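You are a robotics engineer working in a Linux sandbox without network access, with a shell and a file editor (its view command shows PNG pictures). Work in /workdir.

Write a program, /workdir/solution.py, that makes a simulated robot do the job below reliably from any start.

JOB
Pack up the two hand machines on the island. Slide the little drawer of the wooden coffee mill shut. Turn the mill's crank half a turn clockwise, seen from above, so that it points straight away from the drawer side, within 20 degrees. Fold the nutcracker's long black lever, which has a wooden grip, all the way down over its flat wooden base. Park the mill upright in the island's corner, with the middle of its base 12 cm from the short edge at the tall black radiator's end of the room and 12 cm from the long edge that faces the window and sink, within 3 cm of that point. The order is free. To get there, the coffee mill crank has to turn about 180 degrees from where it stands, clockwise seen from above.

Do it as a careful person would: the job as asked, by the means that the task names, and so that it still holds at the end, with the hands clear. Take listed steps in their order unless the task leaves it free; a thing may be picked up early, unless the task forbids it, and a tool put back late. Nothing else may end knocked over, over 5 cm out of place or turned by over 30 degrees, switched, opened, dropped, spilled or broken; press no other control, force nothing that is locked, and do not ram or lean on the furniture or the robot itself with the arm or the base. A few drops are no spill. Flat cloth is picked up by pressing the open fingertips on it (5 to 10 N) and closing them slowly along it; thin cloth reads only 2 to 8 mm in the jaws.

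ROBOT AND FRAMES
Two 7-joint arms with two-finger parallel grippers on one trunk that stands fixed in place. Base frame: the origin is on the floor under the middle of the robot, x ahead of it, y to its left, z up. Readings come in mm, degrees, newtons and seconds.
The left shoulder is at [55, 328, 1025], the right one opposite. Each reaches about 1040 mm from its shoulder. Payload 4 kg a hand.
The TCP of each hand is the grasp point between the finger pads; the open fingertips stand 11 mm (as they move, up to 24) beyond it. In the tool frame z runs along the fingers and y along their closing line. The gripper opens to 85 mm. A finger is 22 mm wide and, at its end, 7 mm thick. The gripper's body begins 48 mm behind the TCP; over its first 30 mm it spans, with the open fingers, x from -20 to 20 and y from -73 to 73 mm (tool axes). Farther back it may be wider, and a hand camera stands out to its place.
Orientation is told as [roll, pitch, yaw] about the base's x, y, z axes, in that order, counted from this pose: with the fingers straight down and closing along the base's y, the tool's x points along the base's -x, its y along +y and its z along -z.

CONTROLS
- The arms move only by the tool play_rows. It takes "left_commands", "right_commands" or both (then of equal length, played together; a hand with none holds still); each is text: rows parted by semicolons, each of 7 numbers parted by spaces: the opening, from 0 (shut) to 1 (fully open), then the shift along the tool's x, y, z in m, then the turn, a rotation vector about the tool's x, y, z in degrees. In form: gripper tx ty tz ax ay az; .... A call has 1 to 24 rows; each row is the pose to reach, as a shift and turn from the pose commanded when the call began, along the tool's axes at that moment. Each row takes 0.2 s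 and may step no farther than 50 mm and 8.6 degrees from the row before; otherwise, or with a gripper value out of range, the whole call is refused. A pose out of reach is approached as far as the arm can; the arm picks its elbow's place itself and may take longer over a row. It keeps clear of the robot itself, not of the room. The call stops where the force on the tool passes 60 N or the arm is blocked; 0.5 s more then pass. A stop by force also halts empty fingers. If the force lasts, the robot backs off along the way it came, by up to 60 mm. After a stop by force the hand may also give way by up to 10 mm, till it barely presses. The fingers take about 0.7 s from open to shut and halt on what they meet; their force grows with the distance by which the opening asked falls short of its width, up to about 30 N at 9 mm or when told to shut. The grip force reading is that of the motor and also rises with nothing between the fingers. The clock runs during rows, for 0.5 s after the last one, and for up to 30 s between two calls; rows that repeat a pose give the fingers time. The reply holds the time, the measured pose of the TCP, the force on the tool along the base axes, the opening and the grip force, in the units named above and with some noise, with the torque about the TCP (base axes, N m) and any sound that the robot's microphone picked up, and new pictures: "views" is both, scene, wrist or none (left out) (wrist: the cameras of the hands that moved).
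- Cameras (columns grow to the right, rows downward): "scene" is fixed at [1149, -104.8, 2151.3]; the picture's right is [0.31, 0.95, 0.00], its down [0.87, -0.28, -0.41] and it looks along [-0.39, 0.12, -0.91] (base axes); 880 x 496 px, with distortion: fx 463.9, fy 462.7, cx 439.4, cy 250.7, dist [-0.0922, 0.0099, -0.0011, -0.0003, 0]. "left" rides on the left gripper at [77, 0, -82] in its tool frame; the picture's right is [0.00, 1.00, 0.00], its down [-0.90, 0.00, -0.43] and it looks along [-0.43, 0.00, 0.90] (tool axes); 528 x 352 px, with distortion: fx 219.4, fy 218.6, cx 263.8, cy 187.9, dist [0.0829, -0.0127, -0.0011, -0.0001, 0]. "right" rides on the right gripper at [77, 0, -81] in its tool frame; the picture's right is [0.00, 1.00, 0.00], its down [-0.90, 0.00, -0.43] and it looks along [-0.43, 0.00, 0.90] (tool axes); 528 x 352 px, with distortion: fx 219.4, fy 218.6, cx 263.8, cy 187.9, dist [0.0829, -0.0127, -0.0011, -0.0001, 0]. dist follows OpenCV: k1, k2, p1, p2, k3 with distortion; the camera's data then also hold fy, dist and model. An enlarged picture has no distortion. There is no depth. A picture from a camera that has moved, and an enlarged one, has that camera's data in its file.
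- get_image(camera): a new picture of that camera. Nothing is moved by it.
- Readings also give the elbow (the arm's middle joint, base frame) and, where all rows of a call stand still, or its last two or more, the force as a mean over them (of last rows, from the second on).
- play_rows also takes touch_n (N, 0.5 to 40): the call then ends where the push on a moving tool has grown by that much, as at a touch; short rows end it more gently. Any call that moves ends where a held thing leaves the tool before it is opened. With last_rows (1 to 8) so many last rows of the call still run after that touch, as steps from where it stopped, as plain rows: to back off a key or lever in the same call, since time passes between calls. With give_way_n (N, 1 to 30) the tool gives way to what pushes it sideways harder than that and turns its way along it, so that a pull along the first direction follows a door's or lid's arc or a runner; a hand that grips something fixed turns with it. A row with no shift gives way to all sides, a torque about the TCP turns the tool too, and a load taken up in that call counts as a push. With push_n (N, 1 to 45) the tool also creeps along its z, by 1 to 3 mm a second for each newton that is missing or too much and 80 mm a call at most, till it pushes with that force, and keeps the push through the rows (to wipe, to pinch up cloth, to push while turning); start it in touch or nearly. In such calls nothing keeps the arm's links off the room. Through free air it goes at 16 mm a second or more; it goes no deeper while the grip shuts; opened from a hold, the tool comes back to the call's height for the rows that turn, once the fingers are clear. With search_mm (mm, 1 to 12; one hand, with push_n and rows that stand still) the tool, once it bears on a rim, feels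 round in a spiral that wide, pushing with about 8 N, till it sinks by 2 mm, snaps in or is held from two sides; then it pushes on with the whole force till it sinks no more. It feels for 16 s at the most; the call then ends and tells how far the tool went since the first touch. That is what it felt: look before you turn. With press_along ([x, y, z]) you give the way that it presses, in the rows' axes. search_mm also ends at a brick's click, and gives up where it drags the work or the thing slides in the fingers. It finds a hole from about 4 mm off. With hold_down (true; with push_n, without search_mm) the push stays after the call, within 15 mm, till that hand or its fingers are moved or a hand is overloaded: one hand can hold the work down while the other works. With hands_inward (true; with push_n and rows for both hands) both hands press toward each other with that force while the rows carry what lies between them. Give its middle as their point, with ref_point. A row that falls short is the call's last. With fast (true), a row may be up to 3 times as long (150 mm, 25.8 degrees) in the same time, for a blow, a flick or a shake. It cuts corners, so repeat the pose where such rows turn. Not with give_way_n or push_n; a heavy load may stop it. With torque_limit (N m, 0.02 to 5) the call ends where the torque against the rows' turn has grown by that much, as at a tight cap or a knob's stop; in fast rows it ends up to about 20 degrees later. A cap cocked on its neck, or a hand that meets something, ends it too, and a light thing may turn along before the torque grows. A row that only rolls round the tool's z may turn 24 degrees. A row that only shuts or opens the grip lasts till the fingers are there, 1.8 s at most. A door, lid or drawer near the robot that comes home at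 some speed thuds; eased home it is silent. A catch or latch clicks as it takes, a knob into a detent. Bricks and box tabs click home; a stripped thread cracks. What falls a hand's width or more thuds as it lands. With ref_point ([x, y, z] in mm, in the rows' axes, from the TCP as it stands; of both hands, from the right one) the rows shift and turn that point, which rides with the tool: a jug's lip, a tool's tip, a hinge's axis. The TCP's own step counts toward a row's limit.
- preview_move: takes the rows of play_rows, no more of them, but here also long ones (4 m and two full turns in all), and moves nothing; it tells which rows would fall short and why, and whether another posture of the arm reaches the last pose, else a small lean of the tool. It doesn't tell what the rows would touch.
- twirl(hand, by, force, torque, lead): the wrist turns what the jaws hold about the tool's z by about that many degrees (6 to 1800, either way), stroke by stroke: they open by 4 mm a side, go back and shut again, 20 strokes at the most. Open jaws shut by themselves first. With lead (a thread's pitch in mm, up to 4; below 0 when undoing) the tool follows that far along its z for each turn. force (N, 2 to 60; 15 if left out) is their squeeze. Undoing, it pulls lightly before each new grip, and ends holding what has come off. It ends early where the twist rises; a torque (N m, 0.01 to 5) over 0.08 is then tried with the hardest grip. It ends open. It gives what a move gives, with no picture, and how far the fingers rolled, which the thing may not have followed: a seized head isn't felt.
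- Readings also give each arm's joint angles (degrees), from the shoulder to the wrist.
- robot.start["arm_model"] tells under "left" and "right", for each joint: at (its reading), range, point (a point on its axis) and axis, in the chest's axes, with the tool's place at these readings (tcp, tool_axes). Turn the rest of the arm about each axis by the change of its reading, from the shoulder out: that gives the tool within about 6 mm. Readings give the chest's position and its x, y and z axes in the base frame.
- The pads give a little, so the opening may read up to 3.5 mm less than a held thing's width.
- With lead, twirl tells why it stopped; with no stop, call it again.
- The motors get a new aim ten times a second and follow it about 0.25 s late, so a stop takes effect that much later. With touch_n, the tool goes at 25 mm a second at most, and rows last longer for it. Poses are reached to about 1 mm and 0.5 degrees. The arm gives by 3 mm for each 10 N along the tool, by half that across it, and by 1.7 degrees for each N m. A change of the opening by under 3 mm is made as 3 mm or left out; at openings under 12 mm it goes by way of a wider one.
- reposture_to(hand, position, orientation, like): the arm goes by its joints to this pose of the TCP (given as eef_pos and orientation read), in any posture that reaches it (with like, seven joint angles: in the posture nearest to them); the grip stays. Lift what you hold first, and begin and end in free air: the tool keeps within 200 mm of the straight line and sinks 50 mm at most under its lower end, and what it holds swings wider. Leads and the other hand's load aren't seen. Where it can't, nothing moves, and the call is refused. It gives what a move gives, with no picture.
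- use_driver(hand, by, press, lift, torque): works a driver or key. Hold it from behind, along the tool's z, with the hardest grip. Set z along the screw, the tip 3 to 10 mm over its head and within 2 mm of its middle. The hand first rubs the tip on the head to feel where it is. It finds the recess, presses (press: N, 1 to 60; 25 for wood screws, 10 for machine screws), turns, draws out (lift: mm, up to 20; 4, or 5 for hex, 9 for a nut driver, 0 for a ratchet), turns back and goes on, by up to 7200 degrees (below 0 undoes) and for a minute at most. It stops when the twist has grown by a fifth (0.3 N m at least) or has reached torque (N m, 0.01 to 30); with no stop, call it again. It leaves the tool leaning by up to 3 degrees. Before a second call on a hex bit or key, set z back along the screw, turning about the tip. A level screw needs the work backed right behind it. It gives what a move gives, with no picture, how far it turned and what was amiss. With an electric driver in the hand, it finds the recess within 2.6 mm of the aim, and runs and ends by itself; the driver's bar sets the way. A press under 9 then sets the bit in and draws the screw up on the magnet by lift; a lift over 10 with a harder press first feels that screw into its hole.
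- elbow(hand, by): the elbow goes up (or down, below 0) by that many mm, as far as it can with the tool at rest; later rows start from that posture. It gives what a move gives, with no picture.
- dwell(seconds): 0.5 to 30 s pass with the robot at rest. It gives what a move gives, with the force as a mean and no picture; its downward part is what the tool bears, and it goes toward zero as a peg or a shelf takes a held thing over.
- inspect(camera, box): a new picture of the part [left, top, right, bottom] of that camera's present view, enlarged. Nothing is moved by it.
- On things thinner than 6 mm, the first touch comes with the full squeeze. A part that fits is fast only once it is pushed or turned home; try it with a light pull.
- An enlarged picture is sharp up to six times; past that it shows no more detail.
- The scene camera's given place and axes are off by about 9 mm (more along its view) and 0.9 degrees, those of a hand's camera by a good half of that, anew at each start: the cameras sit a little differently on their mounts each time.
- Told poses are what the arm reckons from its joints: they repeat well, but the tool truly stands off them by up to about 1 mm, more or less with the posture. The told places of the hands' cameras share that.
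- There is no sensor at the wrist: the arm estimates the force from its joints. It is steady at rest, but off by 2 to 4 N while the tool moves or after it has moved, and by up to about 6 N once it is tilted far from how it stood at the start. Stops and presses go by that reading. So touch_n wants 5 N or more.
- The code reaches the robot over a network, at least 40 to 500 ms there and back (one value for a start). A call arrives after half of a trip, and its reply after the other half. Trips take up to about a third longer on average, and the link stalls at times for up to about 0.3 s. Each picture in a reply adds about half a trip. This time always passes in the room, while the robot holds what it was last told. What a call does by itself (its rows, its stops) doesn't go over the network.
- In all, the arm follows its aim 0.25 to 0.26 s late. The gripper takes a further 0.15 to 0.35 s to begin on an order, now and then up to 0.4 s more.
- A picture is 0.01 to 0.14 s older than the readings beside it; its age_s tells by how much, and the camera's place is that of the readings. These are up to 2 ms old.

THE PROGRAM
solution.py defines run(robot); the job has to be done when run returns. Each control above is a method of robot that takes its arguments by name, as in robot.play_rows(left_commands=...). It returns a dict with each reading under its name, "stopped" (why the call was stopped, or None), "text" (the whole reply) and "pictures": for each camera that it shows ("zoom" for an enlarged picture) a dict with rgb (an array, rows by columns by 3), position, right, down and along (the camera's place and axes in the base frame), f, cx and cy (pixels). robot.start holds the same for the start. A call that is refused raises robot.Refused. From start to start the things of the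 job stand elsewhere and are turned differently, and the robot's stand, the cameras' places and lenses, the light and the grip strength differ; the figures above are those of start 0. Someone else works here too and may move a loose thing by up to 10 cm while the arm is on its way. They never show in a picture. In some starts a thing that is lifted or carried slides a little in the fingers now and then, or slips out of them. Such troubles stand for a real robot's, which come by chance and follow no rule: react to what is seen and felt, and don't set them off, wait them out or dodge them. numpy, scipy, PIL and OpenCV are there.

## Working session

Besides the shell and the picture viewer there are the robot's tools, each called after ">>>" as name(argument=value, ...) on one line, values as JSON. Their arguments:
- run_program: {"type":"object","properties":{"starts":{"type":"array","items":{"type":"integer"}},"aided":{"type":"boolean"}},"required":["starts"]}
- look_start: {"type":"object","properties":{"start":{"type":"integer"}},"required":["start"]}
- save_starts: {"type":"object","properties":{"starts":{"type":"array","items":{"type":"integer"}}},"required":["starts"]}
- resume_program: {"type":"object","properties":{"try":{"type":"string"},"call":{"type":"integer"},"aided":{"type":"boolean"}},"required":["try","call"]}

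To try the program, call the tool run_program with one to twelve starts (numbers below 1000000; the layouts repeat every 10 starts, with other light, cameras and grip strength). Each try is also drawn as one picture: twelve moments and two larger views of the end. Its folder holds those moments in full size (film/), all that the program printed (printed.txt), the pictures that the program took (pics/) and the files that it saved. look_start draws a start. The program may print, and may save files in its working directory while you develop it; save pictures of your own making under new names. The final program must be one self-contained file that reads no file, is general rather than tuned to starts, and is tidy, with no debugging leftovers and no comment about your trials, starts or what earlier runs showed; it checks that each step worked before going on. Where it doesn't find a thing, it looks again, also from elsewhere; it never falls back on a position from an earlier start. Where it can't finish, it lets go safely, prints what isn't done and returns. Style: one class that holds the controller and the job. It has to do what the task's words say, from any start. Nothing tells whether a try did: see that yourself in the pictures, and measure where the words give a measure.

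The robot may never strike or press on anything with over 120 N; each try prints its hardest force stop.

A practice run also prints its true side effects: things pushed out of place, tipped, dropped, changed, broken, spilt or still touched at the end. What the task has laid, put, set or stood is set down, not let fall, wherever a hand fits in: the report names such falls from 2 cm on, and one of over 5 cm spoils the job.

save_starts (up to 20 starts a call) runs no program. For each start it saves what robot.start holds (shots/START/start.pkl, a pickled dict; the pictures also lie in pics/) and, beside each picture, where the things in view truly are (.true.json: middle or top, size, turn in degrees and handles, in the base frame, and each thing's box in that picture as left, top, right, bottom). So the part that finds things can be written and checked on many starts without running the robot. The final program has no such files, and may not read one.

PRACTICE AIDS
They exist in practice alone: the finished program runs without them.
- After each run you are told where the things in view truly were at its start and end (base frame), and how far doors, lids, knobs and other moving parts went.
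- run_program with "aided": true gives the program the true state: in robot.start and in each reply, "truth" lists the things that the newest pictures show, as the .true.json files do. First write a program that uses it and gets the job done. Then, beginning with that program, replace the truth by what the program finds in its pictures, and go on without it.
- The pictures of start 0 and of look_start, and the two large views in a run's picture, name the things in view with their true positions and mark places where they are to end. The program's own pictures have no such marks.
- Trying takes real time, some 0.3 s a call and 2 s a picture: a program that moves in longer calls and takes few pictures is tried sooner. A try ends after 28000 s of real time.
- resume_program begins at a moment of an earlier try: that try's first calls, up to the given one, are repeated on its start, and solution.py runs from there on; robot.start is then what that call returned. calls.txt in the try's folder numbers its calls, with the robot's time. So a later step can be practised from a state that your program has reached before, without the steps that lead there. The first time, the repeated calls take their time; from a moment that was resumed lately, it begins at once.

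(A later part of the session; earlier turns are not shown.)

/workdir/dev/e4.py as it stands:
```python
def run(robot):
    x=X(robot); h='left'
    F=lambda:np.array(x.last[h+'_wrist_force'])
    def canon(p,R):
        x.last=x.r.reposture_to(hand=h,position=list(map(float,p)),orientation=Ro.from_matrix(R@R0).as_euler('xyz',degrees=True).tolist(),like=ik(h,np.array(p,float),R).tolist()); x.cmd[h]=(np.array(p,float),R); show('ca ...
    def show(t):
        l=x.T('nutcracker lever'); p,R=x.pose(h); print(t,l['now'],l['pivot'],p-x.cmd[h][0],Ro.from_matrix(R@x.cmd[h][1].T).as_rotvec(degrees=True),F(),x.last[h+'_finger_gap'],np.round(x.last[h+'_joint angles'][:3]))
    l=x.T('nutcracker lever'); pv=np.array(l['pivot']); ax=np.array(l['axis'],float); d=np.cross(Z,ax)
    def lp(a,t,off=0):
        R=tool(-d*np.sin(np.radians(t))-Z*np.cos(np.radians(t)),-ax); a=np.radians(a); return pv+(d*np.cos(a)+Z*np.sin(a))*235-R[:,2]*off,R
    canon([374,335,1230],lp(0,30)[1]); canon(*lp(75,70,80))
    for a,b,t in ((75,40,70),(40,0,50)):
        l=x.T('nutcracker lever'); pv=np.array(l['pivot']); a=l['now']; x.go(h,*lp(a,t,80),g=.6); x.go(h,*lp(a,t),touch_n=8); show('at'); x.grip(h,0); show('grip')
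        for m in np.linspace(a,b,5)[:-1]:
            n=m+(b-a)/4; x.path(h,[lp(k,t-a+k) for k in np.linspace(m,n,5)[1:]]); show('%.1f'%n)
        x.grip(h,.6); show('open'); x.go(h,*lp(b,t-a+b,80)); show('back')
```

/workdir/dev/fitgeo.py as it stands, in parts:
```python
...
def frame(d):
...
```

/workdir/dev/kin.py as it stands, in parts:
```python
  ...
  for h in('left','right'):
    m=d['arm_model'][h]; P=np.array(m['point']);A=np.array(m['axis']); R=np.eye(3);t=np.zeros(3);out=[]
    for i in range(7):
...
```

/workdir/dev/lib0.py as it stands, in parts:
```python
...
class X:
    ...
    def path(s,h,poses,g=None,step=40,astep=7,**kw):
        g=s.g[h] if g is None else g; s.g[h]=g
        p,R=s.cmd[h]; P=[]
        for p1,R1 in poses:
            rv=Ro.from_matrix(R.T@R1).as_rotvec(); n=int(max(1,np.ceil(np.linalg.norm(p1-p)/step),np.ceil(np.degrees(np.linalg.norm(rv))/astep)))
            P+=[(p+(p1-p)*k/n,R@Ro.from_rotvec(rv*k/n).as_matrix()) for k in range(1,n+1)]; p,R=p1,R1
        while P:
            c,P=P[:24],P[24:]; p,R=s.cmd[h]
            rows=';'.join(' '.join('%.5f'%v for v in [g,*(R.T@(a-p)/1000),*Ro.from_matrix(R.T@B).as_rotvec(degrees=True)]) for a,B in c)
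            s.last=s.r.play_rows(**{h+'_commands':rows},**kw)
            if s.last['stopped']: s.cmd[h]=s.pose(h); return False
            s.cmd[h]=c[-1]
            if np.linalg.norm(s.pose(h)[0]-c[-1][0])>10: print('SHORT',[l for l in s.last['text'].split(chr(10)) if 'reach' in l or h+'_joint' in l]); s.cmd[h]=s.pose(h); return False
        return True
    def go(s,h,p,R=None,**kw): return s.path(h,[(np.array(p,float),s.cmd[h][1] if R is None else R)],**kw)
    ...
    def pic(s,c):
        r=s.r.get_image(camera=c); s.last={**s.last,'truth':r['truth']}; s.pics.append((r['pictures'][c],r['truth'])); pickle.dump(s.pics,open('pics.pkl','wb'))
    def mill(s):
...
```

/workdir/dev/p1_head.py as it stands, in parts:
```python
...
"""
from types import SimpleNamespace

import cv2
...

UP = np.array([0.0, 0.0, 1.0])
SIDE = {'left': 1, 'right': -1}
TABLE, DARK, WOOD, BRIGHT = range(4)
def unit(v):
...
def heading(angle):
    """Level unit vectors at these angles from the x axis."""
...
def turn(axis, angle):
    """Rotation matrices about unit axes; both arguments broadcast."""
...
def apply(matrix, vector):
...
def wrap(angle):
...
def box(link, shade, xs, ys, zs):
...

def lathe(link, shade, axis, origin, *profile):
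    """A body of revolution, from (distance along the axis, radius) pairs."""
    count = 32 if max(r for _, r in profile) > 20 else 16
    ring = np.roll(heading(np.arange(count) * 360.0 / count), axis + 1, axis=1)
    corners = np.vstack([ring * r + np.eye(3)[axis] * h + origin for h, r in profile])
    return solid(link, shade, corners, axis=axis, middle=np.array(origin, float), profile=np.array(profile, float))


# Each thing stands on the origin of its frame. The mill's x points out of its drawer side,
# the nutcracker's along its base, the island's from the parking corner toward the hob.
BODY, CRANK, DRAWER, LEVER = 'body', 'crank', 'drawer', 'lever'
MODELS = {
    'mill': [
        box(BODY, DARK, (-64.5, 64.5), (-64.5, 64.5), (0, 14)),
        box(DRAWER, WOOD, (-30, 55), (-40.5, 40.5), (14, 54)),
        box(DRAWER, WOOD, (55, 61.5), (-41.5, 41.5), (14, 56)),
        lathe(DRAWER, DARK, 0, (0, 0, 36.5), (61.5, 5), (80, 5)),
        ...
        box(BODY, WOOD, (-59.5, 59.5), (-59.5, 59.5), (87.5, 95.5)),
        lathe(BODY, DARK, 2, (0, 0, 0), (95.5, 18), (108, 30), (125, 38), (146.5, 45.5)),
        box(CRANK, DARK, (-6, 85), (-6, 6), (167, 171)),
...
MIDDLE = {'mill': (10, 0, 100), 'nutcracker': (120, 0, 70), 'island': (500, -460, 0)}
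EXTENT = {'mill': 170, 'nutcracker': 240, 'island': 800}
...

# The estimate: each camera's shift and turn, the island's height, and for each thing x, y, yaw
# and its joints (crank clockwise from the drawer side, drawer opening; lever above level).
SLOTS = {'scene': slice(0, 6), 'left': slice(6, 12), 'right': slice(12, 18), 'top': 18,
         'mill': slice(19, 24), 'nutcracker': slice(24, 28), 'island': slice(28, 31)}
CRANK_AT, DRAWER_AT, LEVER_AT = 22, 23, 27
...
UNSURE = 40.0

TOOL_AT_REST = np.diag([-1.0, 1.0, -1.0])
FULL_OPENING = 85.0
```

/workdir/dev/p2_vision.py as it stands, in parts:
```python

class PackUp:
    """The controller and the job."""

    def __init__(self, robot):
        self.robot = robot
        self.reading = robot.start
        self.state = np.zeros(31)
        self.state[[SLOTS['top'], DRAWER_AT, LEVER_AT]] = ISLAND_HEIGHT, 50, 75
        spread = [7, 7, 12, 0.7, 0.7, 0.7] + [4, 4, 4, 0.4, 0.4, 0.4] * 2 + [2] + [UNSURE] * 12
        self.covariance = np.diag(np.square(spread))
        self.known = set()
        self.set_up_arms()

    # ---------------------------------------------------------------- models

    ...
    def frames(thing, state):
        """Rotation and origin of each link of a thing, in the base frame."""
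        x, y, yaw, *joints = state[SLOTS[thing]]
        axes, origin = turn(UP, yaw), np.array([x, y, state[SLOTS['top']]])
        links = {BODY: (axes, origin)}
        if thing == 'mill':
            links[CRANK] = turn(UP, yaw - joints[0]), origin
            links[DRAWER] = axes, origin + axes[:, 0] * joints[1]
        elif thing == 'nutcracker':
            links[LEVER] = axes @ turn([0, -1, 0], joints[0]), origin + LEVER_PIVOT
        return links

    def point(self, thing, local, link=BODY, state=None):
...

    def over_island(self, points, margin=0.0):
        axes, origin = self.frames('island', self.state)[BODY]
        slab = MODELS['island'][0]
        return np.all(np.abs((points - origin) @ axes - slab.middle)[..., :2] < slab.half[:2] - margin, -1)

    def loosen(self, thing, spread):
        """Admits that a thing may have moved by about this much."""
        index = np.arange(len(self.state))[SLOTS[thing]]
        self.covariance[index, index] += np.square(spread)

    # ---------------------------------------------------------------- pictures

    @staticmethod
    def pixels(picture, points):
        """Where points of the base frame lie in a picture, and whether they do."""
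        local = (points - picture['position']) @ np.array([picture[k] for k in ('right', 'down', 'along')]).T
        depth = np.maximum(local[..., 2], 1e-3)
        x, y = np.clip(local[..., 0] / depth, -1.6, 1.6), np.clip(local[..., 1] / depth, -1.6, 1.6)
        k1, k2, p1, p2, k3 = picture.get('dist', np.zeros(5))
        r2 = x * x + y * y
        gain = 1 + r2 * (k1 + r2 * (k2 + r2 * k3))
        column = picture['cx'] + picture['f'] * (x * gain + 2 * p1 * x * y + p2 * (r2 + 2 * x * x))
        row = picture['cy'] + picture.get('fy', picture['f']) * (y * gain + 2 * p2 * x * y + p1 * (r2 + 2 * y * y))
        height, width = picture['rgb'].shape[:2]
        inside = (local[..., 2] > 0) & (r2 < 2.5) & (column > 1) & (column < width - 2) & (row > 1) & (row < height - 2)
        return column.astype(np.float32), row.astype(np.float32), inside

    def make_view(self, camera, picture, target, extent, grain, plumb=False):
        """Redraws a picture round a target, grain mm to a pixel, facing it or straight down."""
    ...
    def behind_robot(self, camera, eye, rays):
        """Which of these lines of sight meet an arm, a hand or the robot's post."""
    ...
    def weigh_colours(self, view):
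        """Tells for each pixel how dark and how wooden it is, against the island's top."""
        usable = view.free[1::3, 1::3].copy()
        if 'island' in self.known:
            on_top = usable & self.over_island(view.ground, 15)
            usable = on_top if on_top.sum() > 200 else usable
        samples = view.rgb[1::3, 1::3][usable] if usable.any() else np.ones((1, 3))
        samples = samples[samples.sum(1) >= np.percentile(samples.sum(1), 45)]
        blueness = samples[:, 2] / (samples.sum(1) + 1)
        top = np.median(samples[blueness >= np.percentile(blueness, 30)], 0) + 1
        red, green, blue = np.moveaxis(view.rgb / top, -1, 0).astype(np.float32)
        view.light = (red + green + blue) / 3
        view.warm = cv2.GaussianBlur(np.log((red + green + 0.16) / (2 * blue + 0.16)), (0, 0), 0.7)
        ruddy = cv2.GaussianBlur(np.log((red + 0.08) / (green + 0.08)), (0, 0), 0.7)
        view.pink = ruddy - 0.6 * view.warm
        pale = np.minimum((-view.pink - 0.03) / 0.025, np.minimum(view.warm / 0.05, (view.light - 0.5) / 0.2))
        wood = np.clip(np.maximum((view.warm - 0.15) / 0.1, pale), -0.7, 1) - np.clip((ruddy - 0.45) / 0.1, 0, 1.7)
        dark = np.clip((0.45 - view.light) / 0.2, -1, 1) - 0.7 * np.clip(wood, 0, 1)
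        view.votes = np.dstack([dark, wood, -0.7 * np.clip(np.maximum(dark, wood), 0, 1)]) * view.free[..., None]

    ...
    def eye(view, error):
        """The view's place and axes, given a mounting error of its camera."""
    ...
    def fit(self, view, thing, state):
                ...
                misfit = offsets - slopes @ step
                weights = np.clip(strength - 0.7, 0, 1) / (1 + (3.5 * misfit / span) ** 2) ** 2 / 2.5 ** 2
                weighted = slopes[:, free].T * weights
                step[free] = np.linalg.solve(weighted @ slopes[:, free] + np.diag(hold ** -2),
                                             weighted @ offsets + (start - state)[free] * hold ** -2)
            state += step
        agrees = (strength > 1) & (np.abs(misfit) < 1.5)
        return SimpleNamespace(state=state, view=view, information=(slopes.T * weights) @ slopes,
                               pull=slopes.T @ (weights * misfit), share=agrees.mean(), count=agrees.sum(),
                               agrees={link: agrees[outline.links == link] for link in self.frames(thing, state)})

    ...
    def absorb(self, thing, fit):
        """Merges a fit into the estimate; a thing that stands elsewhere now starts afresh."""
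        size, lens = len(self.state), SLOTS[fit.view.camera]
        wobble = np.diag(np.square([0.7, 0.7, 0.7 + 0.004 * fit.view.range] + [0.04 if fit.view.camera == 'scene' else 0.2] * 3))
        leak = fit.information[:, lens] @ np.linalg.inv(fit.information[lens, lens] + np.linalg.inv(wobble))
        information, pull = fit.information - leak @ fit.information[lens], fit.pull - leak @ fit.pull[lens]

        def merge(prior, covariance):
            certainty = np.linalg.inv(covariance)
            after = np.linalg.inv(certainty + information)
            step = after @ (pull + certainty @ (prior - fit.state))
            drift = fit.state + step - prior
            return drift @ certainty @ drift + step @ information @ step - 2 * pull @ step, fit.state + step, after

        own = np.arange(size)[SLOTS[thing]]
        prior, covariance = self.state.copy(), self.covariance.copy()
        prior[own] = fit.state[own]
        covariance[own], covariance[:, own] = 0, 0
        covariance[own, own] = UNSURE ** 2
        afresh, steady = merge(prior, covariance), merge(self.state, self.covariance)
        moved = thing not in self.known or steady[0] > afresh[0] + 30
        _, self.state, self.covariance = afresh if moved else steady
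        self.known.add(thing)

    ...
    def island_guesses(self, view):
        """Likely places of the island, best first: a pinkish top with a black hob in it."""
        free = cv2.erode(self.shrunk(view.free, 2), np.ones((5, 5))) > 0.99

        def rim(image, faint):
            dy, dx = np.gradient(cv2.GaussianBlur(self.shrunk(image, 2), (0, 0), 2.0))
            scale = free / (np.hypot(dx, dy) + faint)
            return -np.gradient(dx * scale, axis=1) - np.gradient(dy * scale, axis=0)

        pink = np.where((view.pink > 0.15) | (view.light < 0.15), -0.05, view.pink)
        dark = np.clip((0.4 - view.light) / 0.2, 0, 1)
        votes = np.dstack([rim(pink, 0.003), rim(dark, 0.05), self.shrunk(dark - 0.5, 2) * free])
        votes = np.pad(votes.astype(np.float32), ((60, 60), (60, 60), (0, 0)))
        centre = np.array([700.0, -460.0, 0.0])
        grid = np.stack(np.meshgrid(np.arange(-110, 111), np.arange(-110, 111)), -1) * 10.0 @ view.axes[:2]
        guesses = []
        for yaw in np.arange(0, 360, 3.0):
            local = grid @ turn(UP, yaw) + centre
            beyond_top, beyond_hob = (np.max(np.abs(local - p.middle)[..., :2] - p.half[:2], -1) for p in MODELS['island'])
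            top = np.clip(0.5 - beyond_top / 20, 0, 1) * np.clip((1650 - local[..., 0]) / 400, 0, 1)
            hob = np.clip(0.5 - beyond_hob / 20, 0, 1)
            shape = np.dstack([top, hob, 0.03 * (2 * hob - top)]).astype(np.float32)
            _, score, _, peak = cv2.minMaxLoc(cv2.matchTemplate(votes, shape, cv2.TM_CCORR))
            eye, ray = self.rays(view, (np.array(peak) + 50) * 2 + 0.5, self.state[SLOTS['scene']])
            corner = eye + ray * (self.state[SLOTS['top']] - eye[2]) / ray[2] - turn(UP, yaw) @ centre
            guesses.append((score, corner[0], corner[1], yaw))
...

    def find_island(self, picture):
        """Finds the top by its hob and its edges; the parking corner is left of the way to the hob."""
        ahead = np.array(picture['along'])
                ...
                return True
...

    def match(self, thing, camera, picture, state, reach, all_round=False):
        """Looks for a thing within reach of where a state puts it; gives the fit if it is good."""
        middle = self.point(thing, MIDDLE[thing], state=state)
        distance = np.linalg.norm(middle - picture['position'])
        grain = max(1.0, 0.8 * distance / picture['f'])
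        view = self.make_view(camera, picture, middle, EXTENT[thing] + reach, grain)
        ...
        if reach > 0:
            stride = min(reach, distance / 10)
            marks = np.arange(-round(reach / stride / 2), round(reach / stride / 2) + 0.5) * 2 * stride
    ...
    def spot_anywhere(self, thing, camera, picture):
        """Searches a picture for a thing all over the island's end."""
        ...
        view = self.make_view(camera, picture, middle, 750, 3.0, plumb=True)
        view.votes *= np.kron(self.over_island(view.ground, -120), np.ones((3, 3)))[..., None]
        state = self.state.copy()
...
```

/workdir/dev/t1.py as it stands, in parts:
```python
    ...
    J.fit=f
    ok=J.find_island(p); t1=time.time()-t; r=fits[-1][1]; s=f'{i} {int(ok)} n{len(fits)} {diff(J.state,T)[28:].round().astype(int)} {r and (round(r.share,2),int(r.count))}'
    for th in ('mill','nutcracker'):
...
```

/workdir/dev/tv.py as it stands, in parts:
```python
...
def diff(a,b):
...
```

```bash
cd /workdir; python - <<'E'
s=open('dev/p1_head.py').read()
s=s.replace("from types import SimpleNamespace\n","from functools import cache\nfrom itertools import islice, pairwise, product\nfrom types import SimpleNamespace\n")
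s=s.replace("UP = np.array([0.0, 0.0, 1.0])\n","AHEAD, ACROSS, UP = np.eye(3)\n")
s=s.replace('''def lathe(link, shade, axis, origin, *profile):
    """A body of revolution, from (distance along the axis, radius) pairs."""''','''def lathe(link, shade, axis, origin, *profile, floor=np.inf):
    """A body of revolution, from (distance along the axis, radius) pairs; hollow above its floor."""''')
s=s.replace("profile=np.array(profile, float))","profile=np.array(profile, float), floor=floor)")
s=s.replace("(146.5, 45.5)),","(146.5, 45.5), floor=128),")
s=s.replace('''# Each thing stands''','''def distance(part, points):
    """Signed distance from a part's surface to points in its link's frame."""
    local = points - part.middle
    if part.axis is None:
        beyond, cavity = np.abs(local) - part.half, -np.inf
    else:
        height, (heights, radii) = local[..., part.axis], part.profile.T
        side = np.linalg.norm(np.delete(local, part.axis, -1), axis=-1) - np.interp(height, heights, radii)
        beyond = np.stack([side, np.maximum(heights[0] - height, height - heights[-1])], -1)
        cavity = np.minimum(-side - 3, height - part.floor)
    return np.maximum(np.linalg.norm(np.maximum(beyond, 0), axis=-1) + np.minimum(beyond.max(-1), 0), cavity)


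# Each thing stands''')
a=s.index("HOB = "); b=s.index("# The estimate:")
s=s[:a]+'''OBSTACLES = dict(MODELS, island=[box(BODY, TABLE, (0, 2000), (-918, 0), (-900, 0)),
                                 box(BODY, DARK, (718, 2000), (-582, -55), (0, 60))])
ISLAND_HEIGHT = 910.0
PARKING_SPOT = np.array([119.0, -119.5, 0.0])
HUB = np.array([2.0, 0.0, 167.0])
DRAWER_KNOB = np.array([90.5, 0.0, 36.5])
LEVER_PIVOT = np.array([0.0, 0.0, 58.0])

'''+s[b:]
a=s.index("TOOL_AT_REST")
s=s[:a]+'''# The two handles: where they are gripped, which way they point, how thick they are, how far the
# hand may lean from their axis, and the setting that the job asks for.
HANDLES = {
    CRANK: SimpleNamespace(thing='mill', index=CRANK_AT, place=np.array([78.0, 0.0, 202.0]), axis=UP,
                           width=27.0, lean=80, goal=180.0, leeway=9.0),
    LEVER: SimpleNamespace(thing='nutcracker', index=LEVER_AT, place=np.array([232.0, 0.0, 0.0]), axis=AHEAD,
                           width=23.5, lean=130, goal=0.0, leeway=2.0)}
HUB_WIDTH = 11.5

TOOL_AT_REST = np.diag([-1.0, 1.0, -1.0])
FINGERS_DOWN = np.diag([1.0, -1.0, -1.0])
FULL_OPENING = 85.0
FINGERTIP = np.array([11.0, 0.0, 25.0])
STAND_OFF = 75.0
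SAFE_HEIGHT = 240.0
CARRY_HEIGHT = 13.0
'''
open('dev/p1_head.py','w').write(s)

s=open('dev/p2_vision.py').read()
s=s.replace('''        self.known = set()
        self.set_up_arms()
''','''        self.known = set()
        self.failed = set()
        self.set_up_arms()
''')
s=s.replace("turn([0, -1, 0], joints[0])","turn(-ACROSS, joints[0])")
s=s.replace('''    def over_island(self, points, margin=0.0):
        axes, origin = self.frames('island', self.state)[BODY]
        slab = MODELS['island'][0]
        return np.all(np.abs((points - origin) @ axes - slab.middle)[..., :2] < slab.half[:2] - margin, -1)
''','''    def inland(self, points):
        """How far inside the island's edges these points lie, seen from above."""
        axes, origin = self.frames('island', self.state)[BODY]
        slab = MODELS['island'][0]
        return np.min((slab.half - np.abs((points - origin) @ axes - slab.middle))[..., :2], -1)

    @staticmethod
    def altered(state, index, value):
        state = state.copy()
        state[index] = value
        return state
''')
s=s.replace("on_top = usable & self.over_island(view.ground, 15)","on_top = usable & (self.inland(view.ground) > 15)")
s=s.replace("np.kron(self.over_island(view.ground, -120), np.ones((3, 3)))","np.kron(self.inland(view.ground) > -120, np.ones((3, 3)))")
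s=s.replace('''        covariance[own, own] = UNSURE ** 2
''','''        covariance[own, own] = np.square([UNSURE] * 3 + [6.0] * (len(own) - 3))
''')
# island search for any camera
s=s.replace("self.state[SLOTS['scene']])\n            corner","self.state[SLOTS[view.camera]])\n            corner")
a=s.index("    def find_island("); b=s.index("    def match(")
s=s[:a]+'''    def find_island(self, camera, picture):
        """Finds the top by its hob and its edges; the parking corner is left of the way to the hob."""
        ahead = np.array(picture['along'])
        target = picture['position'] + ahead * (self.state[SLOTS['top']] - picture['position'][2]) / min(ahead[2], -0.3)
        view = self.make_view(camera, picture, target, 1500, 5.0, plumb=True)
        for guess in self.island_guesses(view)[:12]:
            fit = self.fit(view, 'island', self.altered(self.state, SLOTS['island'], guess))
            if fit:
                middle = self.point('island', MIDDLE['island'], state=fit.state)
                fit = self.fit(self.make_view(camera, picture, middle, EXTENT['island'], 2.5, plumb=True), 'island', fit.state)
            if fit and fit.share > 0.65 and fit.count > 250:
                return fit
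        return None

'''+s[b:]
s=s.replace('''        distance = np.linalg.norm(middle - picture['position'])
        grain = max(1.0, 0.8 * distance / picture['f'])''','''        depth = np.linalg.norm(middle - picture['position'])
        grain = max(1.0, 0.8 * depth / picture['f'])''').replace("stride = min(reach, distance / 10)","stride = min(reach, depth / 10)")
open('dev/p2_vision.py','w').write(s)
s=open('dev/t1.py').read().replace("ok=J.find_island(p);","ok=J.find_island('scene',p); ok and J.absorb('island',ok); ok=bool(ok);")
open('dev/t1.py','w').write(s)
E
cat > dev/p3_motion.py <<'E'

    # ---------------------------------------------------------------- the arms' shape

    def set_up_arms(self):
        chest = np.array(self.reading['chest position'], float)
        self.shoulder = {}
        for hand, arm in self.reading['arm_model'].items():
            joints = np.array(arm['point'], float)
            self.shoulder[hand] = chest + [*joints[0, :2], joints[1, 2]]
            self.links = np.linalg.norm(np.diff([joints[1], joints[3], joints[5], arm['tcp']], axis=0), axis=1)
        self.post = chest + np.outer(np.arange(-150, 1000, 40), UP), np.full(29, 40.0)
        self.aim = {hand: self.pose(hand) for hand in SIDE}
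        self.opening = {hand: FULL_OPENING for hand in SIDE}
        self.rest = {hand: np.array([-25.0, -20.0, 0.0, 83.0, 0.0, 110.0, 0.0]) for hand in SIDE}

    def read(self, hand, name):
        return np.array(self.reading[f'{hand}_{name}'], float)

    def pose(self, hand):
        attitude = Rotation.from_euler('xyz', self.read(hand, 'orientation'), degrees=True)
        return self.read(hand, 'eef_pos'), attitude.as_matrix() @ TOOL_AT_REST

    def forward(self, hand, joints):
        """Elbow, TCP and tool axes for joint angles."""
        side = SIDE[hand]
        axes, places = np.eye(3), [self.shoulder[hand]]
        for number, angle in enumerate(np.moveaxis(joints * [-side, 1, side, 1, side, 1, side], -1, 0)):
            axes = axes @ turn(ACROSS if number % 2 else UP, angle)
            if number % 2:
                places.append(places[-1] + axes[..., 2] * self.links[number // 2])
        return places[1], places[3], axes * [-1, -1, 1]

    def inverse(self, hand, positions, axes):
        """Joint angles along paths of poses, with the elbow up and the wrist turning steadily."""
        upper, fore, last = self.links
        span = positions - last * axes[..., 2] - self.shoulder[hand]
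        bend = np.arccos(np.clip((np.sum(span ** 2, -1) - upper ** 2 - fore ** 2) / (2 * upper * fore), -1, 1))
        lean = (np.arctan2(np.hypot(span[..., 0], span[..., 1]), span[..., 2])
                - np.arctan2(fore * np.sin(bend), upper + fore * np.cos(bend)))
        swing, lean, bend = np.degrees([np.arctan2(span[..., 1], span[..., 0]), lean, bend])
        wrist = np.swapaxes(turn(UP, swing) @ turn(ACROSS, lean + bend), -1, -2) @ axes
        twist, nod, roll = np.degrees([np.arctan2(wrist[..., 1, 2], wrist[..., 0, 2]),
                                       np.arccos(np.clip(wrist[..., 2, 2], -1, 1)),
                                       np.arctan2(-wrist[..., 2, 1], wrist[..., 2, 0])])
        steady = np.unwrap(wrap(2 * twist) / 2, period=180)
        flipped = np.abs(wrap(steady - twist)) > 90
        roll = np.unwrap(wrap(roll + 180 * flipped), period=360)
        side = SIDE[hand]
        return np.stack([-side * swing, lean, 0 * lean, bend, side * steady, np.where(flipped, -nod, nod), side * roll], -1)

    @staticmethod
    def ease(joints):
        """For each pose of a path: 1 where the arm is at ease, below 0 where it cannot go."""
        room = np.minimum(joints - [-110, -32, -175, 17, -150, -112, -168], [110, 110, 175, 136, 150, 112, 168] - joints)
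        ease = np.min(np.minimum(room / [20, 15, 20, 25, 30, 15, 30], 1), -1)
        jump = np.abs(np.diff(joints, axis=-2, prepend=joints[..., :1, :])).max(-1)
        awkward = np.minimum(np.abs(joints[..., 5]) / 25, np.abs(joints[..., 1]) / 12)
        return np.minimum(np.minimum(ease, 0.4 + 0.6 * awkward), (40 - jump) / 20)

    @staticmethod
    def hand_balls(gap, with_camera=True):
        """Balls (x, y, z, radius) that fill the hand, in the tool frame."""
        rise = np.sqrt(57.15 ** 2 - (gap / 2 - 4.9) ** 2) - 43
        inner, outer, knuckle = (gap / 2 + 8, rise - 34), (gap / 2 + 25, rise - 40), (60, -63 - 0.28 * gap)
        rods = [(x, (gap / 2 + 3.5, rise + 7.5), (gap / 2 + 3.5, rise - 24), 4, 6) for x in (-7.5, 0, 7.5)]
        rods += [(x, (gap / 2 + 10, rise - 10), inner, 6, 3) for x in (-4, 4)]
        rods += [(x, inner, (13, -77), 8, 5) for x in (-12, 12)]
        rods += [(0, inner, outer, 11, 2)] + [(x, outer, knuckle, 9, 4) for x in (-5, 5)]
        balls = [(x, side * y, z, radius) for x, start, end, radius, count in rods
                 for y, z in np.linspace(start, end, count) for side in (-1, 1)]
        balls += [(0, y, -82, 22) for y in (-45, -22, 0, 22, 45)] + [(0, 0, -112, 42)]
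        if with_camera:
            balls += [(0, 0, z, 47) for z in (-150, -190, -230, -270, -310)]
            balls += [(80, y, -97, 30) for y in (-12, 12)] + [(55, 0, -130, 30)]
        return np.array(balls, float)

    def hang(self, axes, gap):
        """How far the hand's lowest point lies below the TCP."""
        balls = self.hand_balls(gap)
        return np.max(balls[:, 3] - axes[..., 2, :] @ balls[:, :3].T, -1)

    def body(self, hand, elbow, position, axes, gap, with_camera=True):
        """Centres and radii of balls that fill an arm and its hand, for any number of poses."""
        balls = self.hand_balls(gap, with_camera)
        wrist = position - self.links[2] * axes[..., 2]
        upper, fore = np.linspace(0, 1, 8)[:, None], np.linspace(0, 1, 7)[1:-1, None]
        centres = [position[..., None, :] + balls[:, :3] @ np.swapaxes(axes, -1, -2),
                   self.shoulder[hand] * (1 - upper) + elbow[..., None, :] * upper,
                   elbow[..., None, :] * (1 - fore) + wrist[..., None, :] * fore]
        return np.concatenate(centres, -2), np.append(balls[:, 3], np.full(13, 58.0))

    def body_now(self, hand, with_camera=True):
        gap = np.clip(self.read(hand, 'finger_gap'), 0, FULL_OPENING)
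        return self.body(hand, self.read(hand, 'elbow'), *self.pose(hand), gap, with_camera)

    def gaps(self, points, state, spare=()):
        """Distance of points from the island and the machines, less the spared things and links."""
        nearest = np.full(points.shape[:-1], 150.0)
        for thing in self.known.difference(spare):
            links = self.frames(thing, state)
            near = np.linalg.norm(points - self.point(thing, MIDDLE[thing], state=state), axis=-1) < EXTENT[thing] + 200
            local = {link: (points[near] - origin) @ axes for link, (axes, origin) in links.items()}
            nearest[near] = np.min([distance(part, local[part.link]) for part in OBSTACLES[thing] if part.link not in spare], 0)\
                .clip(None, nearest[near])
        return nearest

    def clearance(self, hand, joints, gap, state, spare=()):
        """For each posture, how much room the arm has; the other arm is taken to be at rest."""
        centres, radii = self.body(hand, *self.forward(hand, joints), gap)
        room = np.min(self.gaps(centres, state, spare) - radii, -1)
        other, = set(SIDE) - {hand}
        for others, sizes in (self.body(other, *self.forward(other, self.rest[other]), FULL_OPENING), self.post):
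            apart = np.linalg.norm(centres[..., radii > 20, None, :] - others[sizes > 20], axis=-1)
            room = np.minimum(room, np.min(apart - radii[radii > 20, None] - sizes[sizes > 20], (-1, -2)) - 30)
        return room

    # ---------------------------------------------------------------- moving

    def call(self, control, **arguments):
        reply = getattr(self.robot, control)(**arguments)
        self.reading = {**self.reading, **reply}
        return reply

    def settle(self, hand):
        """Lets a free hand come to rest; later rows count from where it then stands."""
        self.call('dwell', seconds=0.5)
        self.aim[hand] = self.pose(hand)

    def rows(self, hand, poses):
        position, axes = self.aim[hand]
        rows = [[self.opening[hand] / FULL_OPENING, *(place - position) @ axes / 1000,
                 *Rotation.from_matrix(axes.T @ attitude).as_rotvec(degrees=True)] for place, attitude in poses]
        return {f'{hand}_commands': '; '.join(' '.join(f'{value:.5f}' for value in row) for row in rows)}

    def follow(self, hand, positions, axes, step=25.0, guard=None):
        """Moves through poses, step mm to a row at most; tells whether it got to the last."""
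        poses = [self.aim[hand]]
        for position, attitude in zip(positions, np.broadcast_to(axes, (len(positions), 3, 3))):
            origin, start = poses[-1]
            twist = Rotation.from_matrix(start.T @ attitude).as_rotvec()
            count = int(max(np.linalg.norm(position - origin) / step, np.degrees(np.linalg.norm(twist)) / 4)) + 1
            poses += [(origin + share * (position - origin), start @ Rotation.from_rotvec(share * twist).as_matrix())
                      for share in np.arange(1, count + 1) / count]
        for first in range(1, len(poses), 24):
            chunk = poses[first:first + 24]
            reply = self.call('play_rows', **self.rows(hand, chunk), **({'touch_n': guard} if guard else {}))
            if reply['stopped'] or 'out of reach' in reply['text']:
                self.call('dwell', seconds=0.5)
                self.aim[hand] = self.pose(hand)
                return False
            self.aim[hand] = chunk[-1]
        return True

    def reachable(self, hand, positions, axes):
        """Asks the robot whether its rows would get through these poses."""
        picks = np.unique(np.linspace(0, len(positions) - 1, 24).round().astype(int))
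        reply = self.robot.preview_move(**self.rows(hand, zip(positions[picks], axes[picks])))
        return not reply.get(f'{hand} hand would fall short')

    def grip(self, hand, opening):
        """Sets the fingers and gives the width that they reach."""
        self.opening[hand] = opening
        self.call('play_rows', **self.rows(hand, [self.aim[hand]] * 3))
        return float(self.read(hand, 'finger_gap'))

    def way_is_free(self, hand, start, goal):
        """Whether turning the joints evenly keeps the hand clear and above the mill's height."""
        joints = np.linspace(start, goal, int(np.abs(goal - start).max() / 4) + 2)
        _, positions, axes = self.forward(hand, joints)
        room = self.clearance(hand, joints, FULL_OPENING, self.state)
        height = positions[:, 2] - self.hang(axes, FULL_OPENING) - self.state[SLOTS['top']]
        return room.min() > min(40, room[0] - 3, room[-1] - 3) and height.min() > min(SAFE_HEIGHT, height[0], height[-1]) - 12

    def route(self, hand, start, goal):
        """Postures that lead safely from one to another, by way of high ones if need be."""
        def high(joints, lift):
            position = self.forward(hand, joints)[1] - self.shoulder[hand]
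            swing = np.clip(-SIDE[hand] * np.degrees(np.arctan2(position[1], position[0])), -100, 30)
            return np.array([swing, -15, 0, 72 - lift, 0, 105, joints[6]])

        for lift in (0, 15):
            for stops in ([], [high(goal, lift)], [high(start, lift)], [high(start, lift), high(goal, lift)]):
                if all(self.way_is_free(hand, a, b) for a, b in pairwise([start, *stops, goal])):
                    return [*stops, goal]
        return None

    def travel(self, hand, goal):
        """Takes an empty hand to a posture, by its joints."""
        start = self.read(hand, 'joint angles')
        stops = self.route(hand, start, goal)
        for begin, end in pairwise([start, *(stops or [])]):
            for joints in np.linspace(begin, end, int(np.abs(end - begin)[:6].max() / 50) + 2)[1:]:
                _, position, axes = self.forward(hand, joints)
                orientation = Rotation.from_matrix(axes @ TOOL_AT_REST).as_euler('xyz', degrees=True)
                try:
                    reply = self.call('reposture_to', hand=hand, position=position.tolist(),
                                      orientation=orientation.tolist(), like=joints.tolist())
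                except self.robot.Refused:
                    continue
                if reply['stopped']:
                    self.settle(hand)
                    return False
        self.settle(hand)
        return np.linalg.norm(self.aim[hand][0] - self.forward(hand, goal)[1]) < 15

    def park(self, hand):
        """Puts an arm to rest at its side, where it is out of the way and out of the pictures."""
        if np.linalg.norm(self.pose(hand)[0] - self.forward(hand, self.rest[hand])[1]) < 15:
            return
        for _ in range(3):
            position, axes = self.aim[hand]
            rise = self.state[SLOTS['top']] + SAFE_HEIGHT + self.hang(axes, FULL_OPENING) - position[2]
            if rise < 10 and self.travel(hand, self.rest[hand]):
                return
            self.follow(hand, [self.aim[hand][0] + (max(rise, 0) + 60) * UP], self.aim[hand][1], guard=20)
E
cat > dev/p4_job.py <<'E'

    # ---------------------------------------------------------------- looking

    def photograph(self, camera, thing=None):
        """A new picture; the scene camera enlarges the thing's surroundings."""
        if thing is None or camera != 'scene':
            return self.call('get_image', camera=camera)['pictures'][camera]
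        whole = self.robot.start['pictures']['scene']
        middle = self.point(thing, MIDDLE[thing])
        column, row, _ = self.pixels(whole, middle)
        size = np.array(whole['rgb'].shape[1::-1])
        half = np.minimum(size / size[1] * (EXTENT[thing] + 40) * whole['f'] / np.linalg.norm(middle - whole['position']), size / 2)
        centre = np.clip([column, row], half, size - half)
        return self.call('inspect', camera='scene', box=[int(v) for v in (*(centre - half), *(centre + half))])['pictures']['zoom']

    def in_sight(self, thing, camera):
        """Whether the robot leaves the scene camera a fair view of a thing."""
        whole = self.robot.start['pictures'][camera]
        points = np.vstack([self.point(thing, part.corners.mean(0), part.link) for part in MODELS[thing]])
        return np.mean(self.behind_robot(camera, whole['position'], unit(points - whole['position']))) < 0.6

    def measure(self, thing, camera):
        """Measures a thing with one camera, searching round about if it is not where it was."""
        picture = self.photograph(camera, thing)
        fit = self.match(thing, camera, picture, self.state, 0)
        if not fit or fit.share < 0.75:
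            other = self.match(thing, camera, picture, self.state, 130, all_round=True)
            if other and other.merit > (fit.merit + 10 if fit else 15):
                fit = other
        if fit:
            self.absorb(thing, fit)
        return bool(fit)

    def look(self, thing, hand=None, thorough=True):
        """Measures a thing with a hand's camera and the scene camera; tells whether either saw it."""
        seen = hand is not None and self.measure(thing, hand)
        if (thorough or not seen) and self.in_sight(thing, 'scene'):
            seen = self.measure(thing, 'scene') or seen
        return seen

    def viewpoints(self, middle):
        """Postures from which a hand looks at a point, best first; each is rolled well away from the last."""
        tilts, swings, rolls = np.array(list(product((0, 15, 30, 45, 60), range(0, 360, 30), range(0, 360, 30)))).T
        axes = turn(heading(swings), tilts) @ turn(UP, rolls) @ FINGERS_DOWN
        positions = middle - 200 * axes[..., 2]
        positions[:, 2] = np.maximum(positions[:, 2], self.state[SLOTS['top']] + SAFE_HEIGHT + 15 + self.hang(axes, FULL_OPENING))
        for hand in sorted(SIDE, key=lambda hand: np.linalg.norm(middle - self.shoulder[hand])):
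            joints = self.inverse(hand, positions[:, None], axes[:, None])
            fit = np.flatnonzero(self.ease(joints)[:, 0] > 0.4)
            fit = fit[self.clearance(hand, joints[fit, 0], FULL_OPENING, self.state) > 50]
            last = None
            for _ in range(3 if len(fit) else 0):
                now = self.read(hand, 'joint angles')
                cost = tilts[fit] / 30 + np.abs(joints[fit, 0] - now)[:, :6].max(1) / 40 + np.abs(joints[fit, 0, 6] - now[6]) / 400
                if last is not None:
                    cost += 2 * (axes[fit, :, 0] @ axes[last, :, 0])
                last = fit[np.argmin(cost)]
                yield hand, joints[last, 0]

    def visit(self, hand, joints):
        """Takes one hand to a posture, with its fingers open and the other arm at rest."""
        self.park(*set(SIDE) - {hand})
        if self.opening[hand] < FULL_OPENING:
            self.grip(hand, FULL_OPENING)
        return self.travel(hand, joints)

    def recognise(self, camera, picture, things):
        """Searches a whole picture for each of these things; gives those that it does not show."""
        missing = []
        for thing in things:
            if thing == 'island':
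                fit = self.find_island(camera, picture)
            else:
                fit = 'island' in self.known and self.spot_anywhere(thing, camera, picture)
            if fit:
                self.absorb(thing, fit)
            else:
                missing.append(thing)
        return missing

    def find(self, things):
        """Looks for things all over again: with the arms out of the way, then from above with a hand."""
        for hand in SIDE:
            self.park(hand)
        things = self.recognise('scene', self.photograph('scene'), things)
        for spot in product((550, 800), (0, -300, 300)):
            if not things:
                break
            for hand, joints in islice(self.viewpoints(np.array([*spot, self.state[SLOTS['top']] + 200])), 1):
                if self.visit(hand, joints):
                    things = self.recognise(hand, self.photograph(hand), things)
        if things:
            raise Stuck('cannot find the ' + ' or the '.join(things))

    def survey(self):
        """Finds everything, then views the mill from two sides, which brings out the cameras' errors."""
        missing = self.recognise('scene', self.robot.start['pictures']['scene'], ['island', 'mill', 'nutcracker'])
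        for hand in SIDE:
            self.park(hand)
        missing += [thing for thing in ('mill', 'nutcracker') if thing not in missing and not self.look(thing)]
        if missing:
            self.find(missing)
        views = (self.visit(hand, joints) and self.measure('mill', hand)
                 for hand, joints in self.viewpoints(self.point('mill', MIDDLE['mill'])))
        for _ in islice(filter(None, views), 2):
            self.look('mill')

    # ---------------------------------------------------------------- planning

    def way_to(self, hand, position, axes, opening, state):
        """Positions from a safe height, by a stand-off along the fingers, to a pose."""
        stand_off = position - STAND_OFF * axes[:, 2]
        inward = unit((self.shoulder[hand] - position) * [1, 1, 0])
        lowest = state[SLOTS['top']] + SAFE_HEIGHT + self.hang(axes, FULL_OPENING)
        for back, pull in ((100, 0), (50, 0), (70, 70), (20, 60), (20, 130), (20, 200)):
            entry = stand_off - back * axes[:, 2] + pull * inward
            entry[2] = max(entry[2], lowest)
            way = np.vstack([np.linspace(entry, stand_off, 7), np.linspace(stand_off, position, 5)[1:]])
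            joints = self.inverse(hand, way, axes)
            if (self.ease(joints).min() > 0 and self.clearance(hand, joints[:1], FULL_OPENING, state)[0] > 25
                    and self.clearance(hand, joints, opening, state).min() > 6):
                return way
        return None

    def vet(self, name, hand, thing, opening, width, draft, state):
        """Makes a plan of a drafted motion, if the arm can get to it, through it and away."""
        positions, axes, after = draft(state)
        moved = name[0] if name[0] in (CRANK, DRAWER, LEVER) else thing
        joints = self.inverse(hand, positions, axes)
        if name in self.failed or self.clearance(hand, joints, width, state, [moved]).min() < 6:
            return None
        way_in = self.way_to(hand, positions[0], axes[0], opening, state)
        way_out = None if way_in is None else self.way_to(hand, positions[-1], axes[-1], opening, after)
        if way_out is None:
            return None
        padding = [(len(way_in), len(way_out)), (0, 0), (0, 0)]
        joints = self.inverse(hand, np.vstack([way_in, positions, way_out[::-1]]), np.pad(axes, padding, 'edge'))
        if self.ease(joints).min() <= 0:
            return None
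        return SimpleNamespace(name=name, hand=hand, thing=thing, opening=opening, width=width, positions=positions,
                               axes=axes, after=after, entry=way_in[0], stand_off=way_in[6], posture=joints[0],
                               again=lambda: self.vet(name, hand, thing, opening, width, draft, self.state))

    def ease_along(self, hand, positions, axes, gap):
        """Like ease, for paths of poses, and below 0 too where the hand would graze the island's top."""
        above = positions[..., 2] - self.hang(axes, gap) - self.state[SLOTS['top']]
        return np.minimum(self.ease(self.inverse(hand, positions, axes)), (above - 8) / 15)

    def plan_stroke(self, link, goal, state):
        """A stroke of the crank or the lever toward a setting; the hand turns with the handle."""
        handle = HANDLES[link]
        spins, leans = np.array(list(product(range(0, 360, 15), range(-handle.lean, handle.lean + 1, 10)))).T
        end_on = np.column_stack([np.cross(ACROSS, -handle.axis), ACROSS, -handle.axis])
        grasps = turn(handle.axis, spins) @ turn(ACROSS, leans) @ end_on

        def sweep(state, end, grasp):
            start = state[handle.index]
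            settings = np.linspace(start, end, int(abs(end - start) / (6 if link == CRANK else 4)) + 2)
            frames = [self.frames(handle.thing, self.altered(state, handle.index, s))[link] for s in settings]
            positions = np.array([origin + axes @ handle.place for axes, origin in frames])
            return positions, np.array([axes for axes, _ in frames]) @ grasp, self.altered(state, handle.index, end)

        options, way = [], goal - state[handle.index]
        positions, axes, _ = sweep(state, goal, grasps[:, None])
        steps = len(positions) - 1
        for hand in SIDE:
            ease = np.minimum.accumulate(self.ease_along(hand, positions, axes, handle.width), 1)
            for count in {steps, *range(steps - 3, 2, -3)}:
                worth = (3 * count / steps + (count == steps) + 1.5 * ease[:, count]
                         - 0.3 * np.abs(np.sin(np.radians(spins))) - 0.5 * axes[:, 0, 2, 2] - 0.5 * axes[:, count, 2, 2])
                options += [(worth[k], hand, k, count) for k in np.flatnonzero(ease[:, count] > 0.1)]
        for _, hand, k, count in sorted(options, reverse=True)[:400]:
            end = goal - way * (1 - count / steps)
            plan = self.vet((link, hand, k), hand, handle.thing, handle.width + 26, handle.width,
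                            lambda state, end=end, k=k: sweep(state, end, grasps[k]), state)
            if plan:
                return plan
        return None

    def plan_push(self, state):
        """A push of the shut fingertips on the drawer's knob, a little past home, and back."""
        swings, sideways, outward, flips = np.array(list(product(
            (0, -20, 20), range(-60, 61, 15), (0, 8, 17, 30, 45, 60, 70), (1, -1)))).T
        attitudes = turn(UP, swings) @ turn(AHEAD, sideways) @ turn(ACROSS, outward) @ turn(UP, 90 - 90 * flips) @ FINGERS_DOWN
        tips = FINGERTIP * np.column_stack([-flips, flips, np.ones_like(flips)])
        places = DRAWER_KNOB - apply(attitudes, tips) + 6 * unit(attitudes[..., 2] * [0, 1, 1])

        def sweep(state, place, attitude):
            axes, origin = self.frames('mill', state)[BODY]
            openings = np.append(np.linspace(state[DRAWER_AT] + 20, -6, 5), 20)
            positions = origin + (place + np.outer(openings, AHEAD)) @ axes.T
            return positions, axes @ attitude + np.zeros((6, 1, 1)), self.altered(state, DRAWER_AT, 0)

        positions, axes, _ = sweep(state, places[:, None], attitudes[:, None])
        habit = np.abs(swings) / 50 + np.abs(sideways) / 70 + np.abs(outward - 17) / 90
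        options = [(ease - habit[k], hand, k) for hand in SIDE
                   for k, ease in enumerate(self.ease_along(hand, positions, axes, 0).min(1)) if ease > 0.1]
        for _, hand, k in sorted(options, reverse=True)[:200]:
            plan = self.vet((DRAWER, hand, k), hand, 'mill', 0, 0,
                            lambda state, k=k: sweep(state, places[k], attitudes[k]), state)
            if plan:
                return plan
        return None

    def hub_pose(self, places, crank_yaws, lean, flip):
        """The hand's pose astride the crank's hub, leaning away from the knob."""
        grasp = turn(ACROSS, -lean) @ turn(UP, flip) @ FINGERS_DOWN
        place = HUB - np.sin(np.radians(lean)) * (8 * grasp[:, 2] + 4 * UP)
        axes = turn(UP, crank_yaws)
        return places + axes @ place, axes @ grasp

    def mill_track(self, state, via, spot, yaw):
        """Places and yaws of the mill, straight to a via point and on from there while it turns."""
        start, before = self.point('mill', (0, 0, 0), state=state), state[SLOTS['mill']][2]
        via, change = start + via, yaw - before
        first = np.linspace(start, via, int(np.linalg.norm(via - start) / 25) + 1)
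        second = np.linspace(via, spot, int(max(np.linalg.norm(spot - via) / 25, abs(change) / 7)) + 2)
        return np.vstack([first, second]), before + np.append(np.zeros(len(first)), np.linspace(0, change, len(second)))

    def track_is_free(self, state, places, yaws):
        """Whether the mill stays over the island and off the nutcracker and the hob."""
        edge = np.linspace(-65, 65, 7)
        rim = [(a, b, 10) for a in edge for b in edge if 65 in (abs(a), abs(b))]
        rim += [(x, y, 25) for x in np.linspace(62, 62 + state[DRAWER_AT], 3) for y in (-42, -15, 15, 42)]
        rim += [(92 + state[DRAWER_AT], y, 25) for y in (-12, 12)]
        rim += [(*(92 * heading(-state[CRANK_AT]))[:2], 200)]
        points = places[:, None] + np.array(rim) @ np.swapaxes(turn(UP, yaws), -1, -2)
        axes, origin = self.frames('island', state)[BODY]
        room = np.minimum(self.gaps(points, state, ['mill', 'island']), distance(OBSTACLES['island'][1], (points - origin) @ axes)).min(1)
        wanted = np.minimum(30, room[0] - 1.5 + np.linalg.norm(places - places[0], axis=1) / 8)
        inland = self.inland(places)
        return np.all(room > wanted) and inland.min() > min(90, inland[0] - 2)

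    def plan_carry(self, state, spots, suits):
        """A way to carry the mill by its hub to one of the spots, turned so that the outcome suits."""
        start, (yaw, crank) = self.point('mill', (0, 0, 0), state=state), state[SLOTS['mill']][2:4]
        yaws = yaw + np.arange(-180, 181, 15.0)
        options = []
        for hand, lean, flip in product(SIDE, (0, 12, 25, 40, 52, 64, 76), (0, 180)):
            positions, axes = self.hub_pose(start[None], np.array([yaw - crank]), lean, flip)
            first = self.ease_along(hand, positions, axes, HUB_WIDTH)[0]
            for number, spot in enumerate(spots if first > 0.1 else []):
                positions, axes = self.hub_pose(spot, yaws[:, None] - crank, lean, flip)
                ease = np.minimum(self.ease_along(hand, positions, axes, HUB_WIDTH)[:, 0], first)
                worth = ease - lean / 70 - np.abs(yaws - yaw) / 400 - number / 8
                options += [(worth[k], hand, lean, flip, number, yaws[k]) for k in np.flatnonzero(ease > 0.1)]

        def outcome(state, number, yaw):
            return self.altered(state, slice(SLOTS['mill'].start, CRANK_AT), (*spots[number][:2], yaw))

        @cache
        def suitable(number, yaw):
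            return suits(outcome(state, number, yaw))

        @cache
        def free_vias(number, yaw):
            middle = (spots[number] - start) / 2
            vias = [0 * middle, middle, *(middle + reach * heading(angle) for reach in (120, 260) for angle in range(0, 360, 45)),
                    *(reach * heading(angle) for reach in (70, 160) for angle in range(0, 360, 45))]
            vias.sort(key=lambda via: round(np.linalg.norm(via) + np.linalg.norm(2 * middle - via)))
            return list(islice((via for via in vias if self.track_is_free(state, *self.mill_track(state, via, spots[number], yaw))), 3))

        def sweep(state, via, number, yaw, lean, flip):
            places, yaws = self.mill_track(state, via, spots[number], yaw)
            return *self.hub_pose(places, yaws - state[CRANK_AT], lean, flip), outcome(state, number, yaw)

        for _, hand, lean, flip, number, yaw in sorted(options, reverse=True)[:300]:
            for via in free_vias(number, yaw):
                plan = self.vet(('carry', hand, lean, flip), hand, 'mill', 38, HUB_WIDTH,
                                lambda state, way=(via, number, yaw, lean, flip): sweep(state, *way), state)
                if plan:
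                    if suitable(number, yaw):
                        return plan
                    break
        return None

    def left_to_do(self, state):
        off = np.linalg.norm(self.point('mill', (0, 0, 0), state=state) - self.point('island', PARKING_SPOT))
        left = [link for link, handle in HANDLES.items() if abs(state[handle.index] - handle.goal) > handle.leeway]
        return left + [DRAWER] * (state[DRAWER_AT] > 2.5).item() + ['carry'] * (off > 14).item()

    def plan_chores(self, state, strokes=3):
        """Plans that turn the crank and shut the drawer where the mill stands, or None."""
        plans = []
        while CRANK in self.left_to_do(state):
            plan = len(plans) < strokes and self.plan_stroke(CRANK, HANDLES[CRANK].goal + 3, state)
            if not plan:
                return None
            plans, state = plans + [plan], plan.after
        if DRAWER in self.left_to_do(state):
            plans.append(self.plan_push(state))
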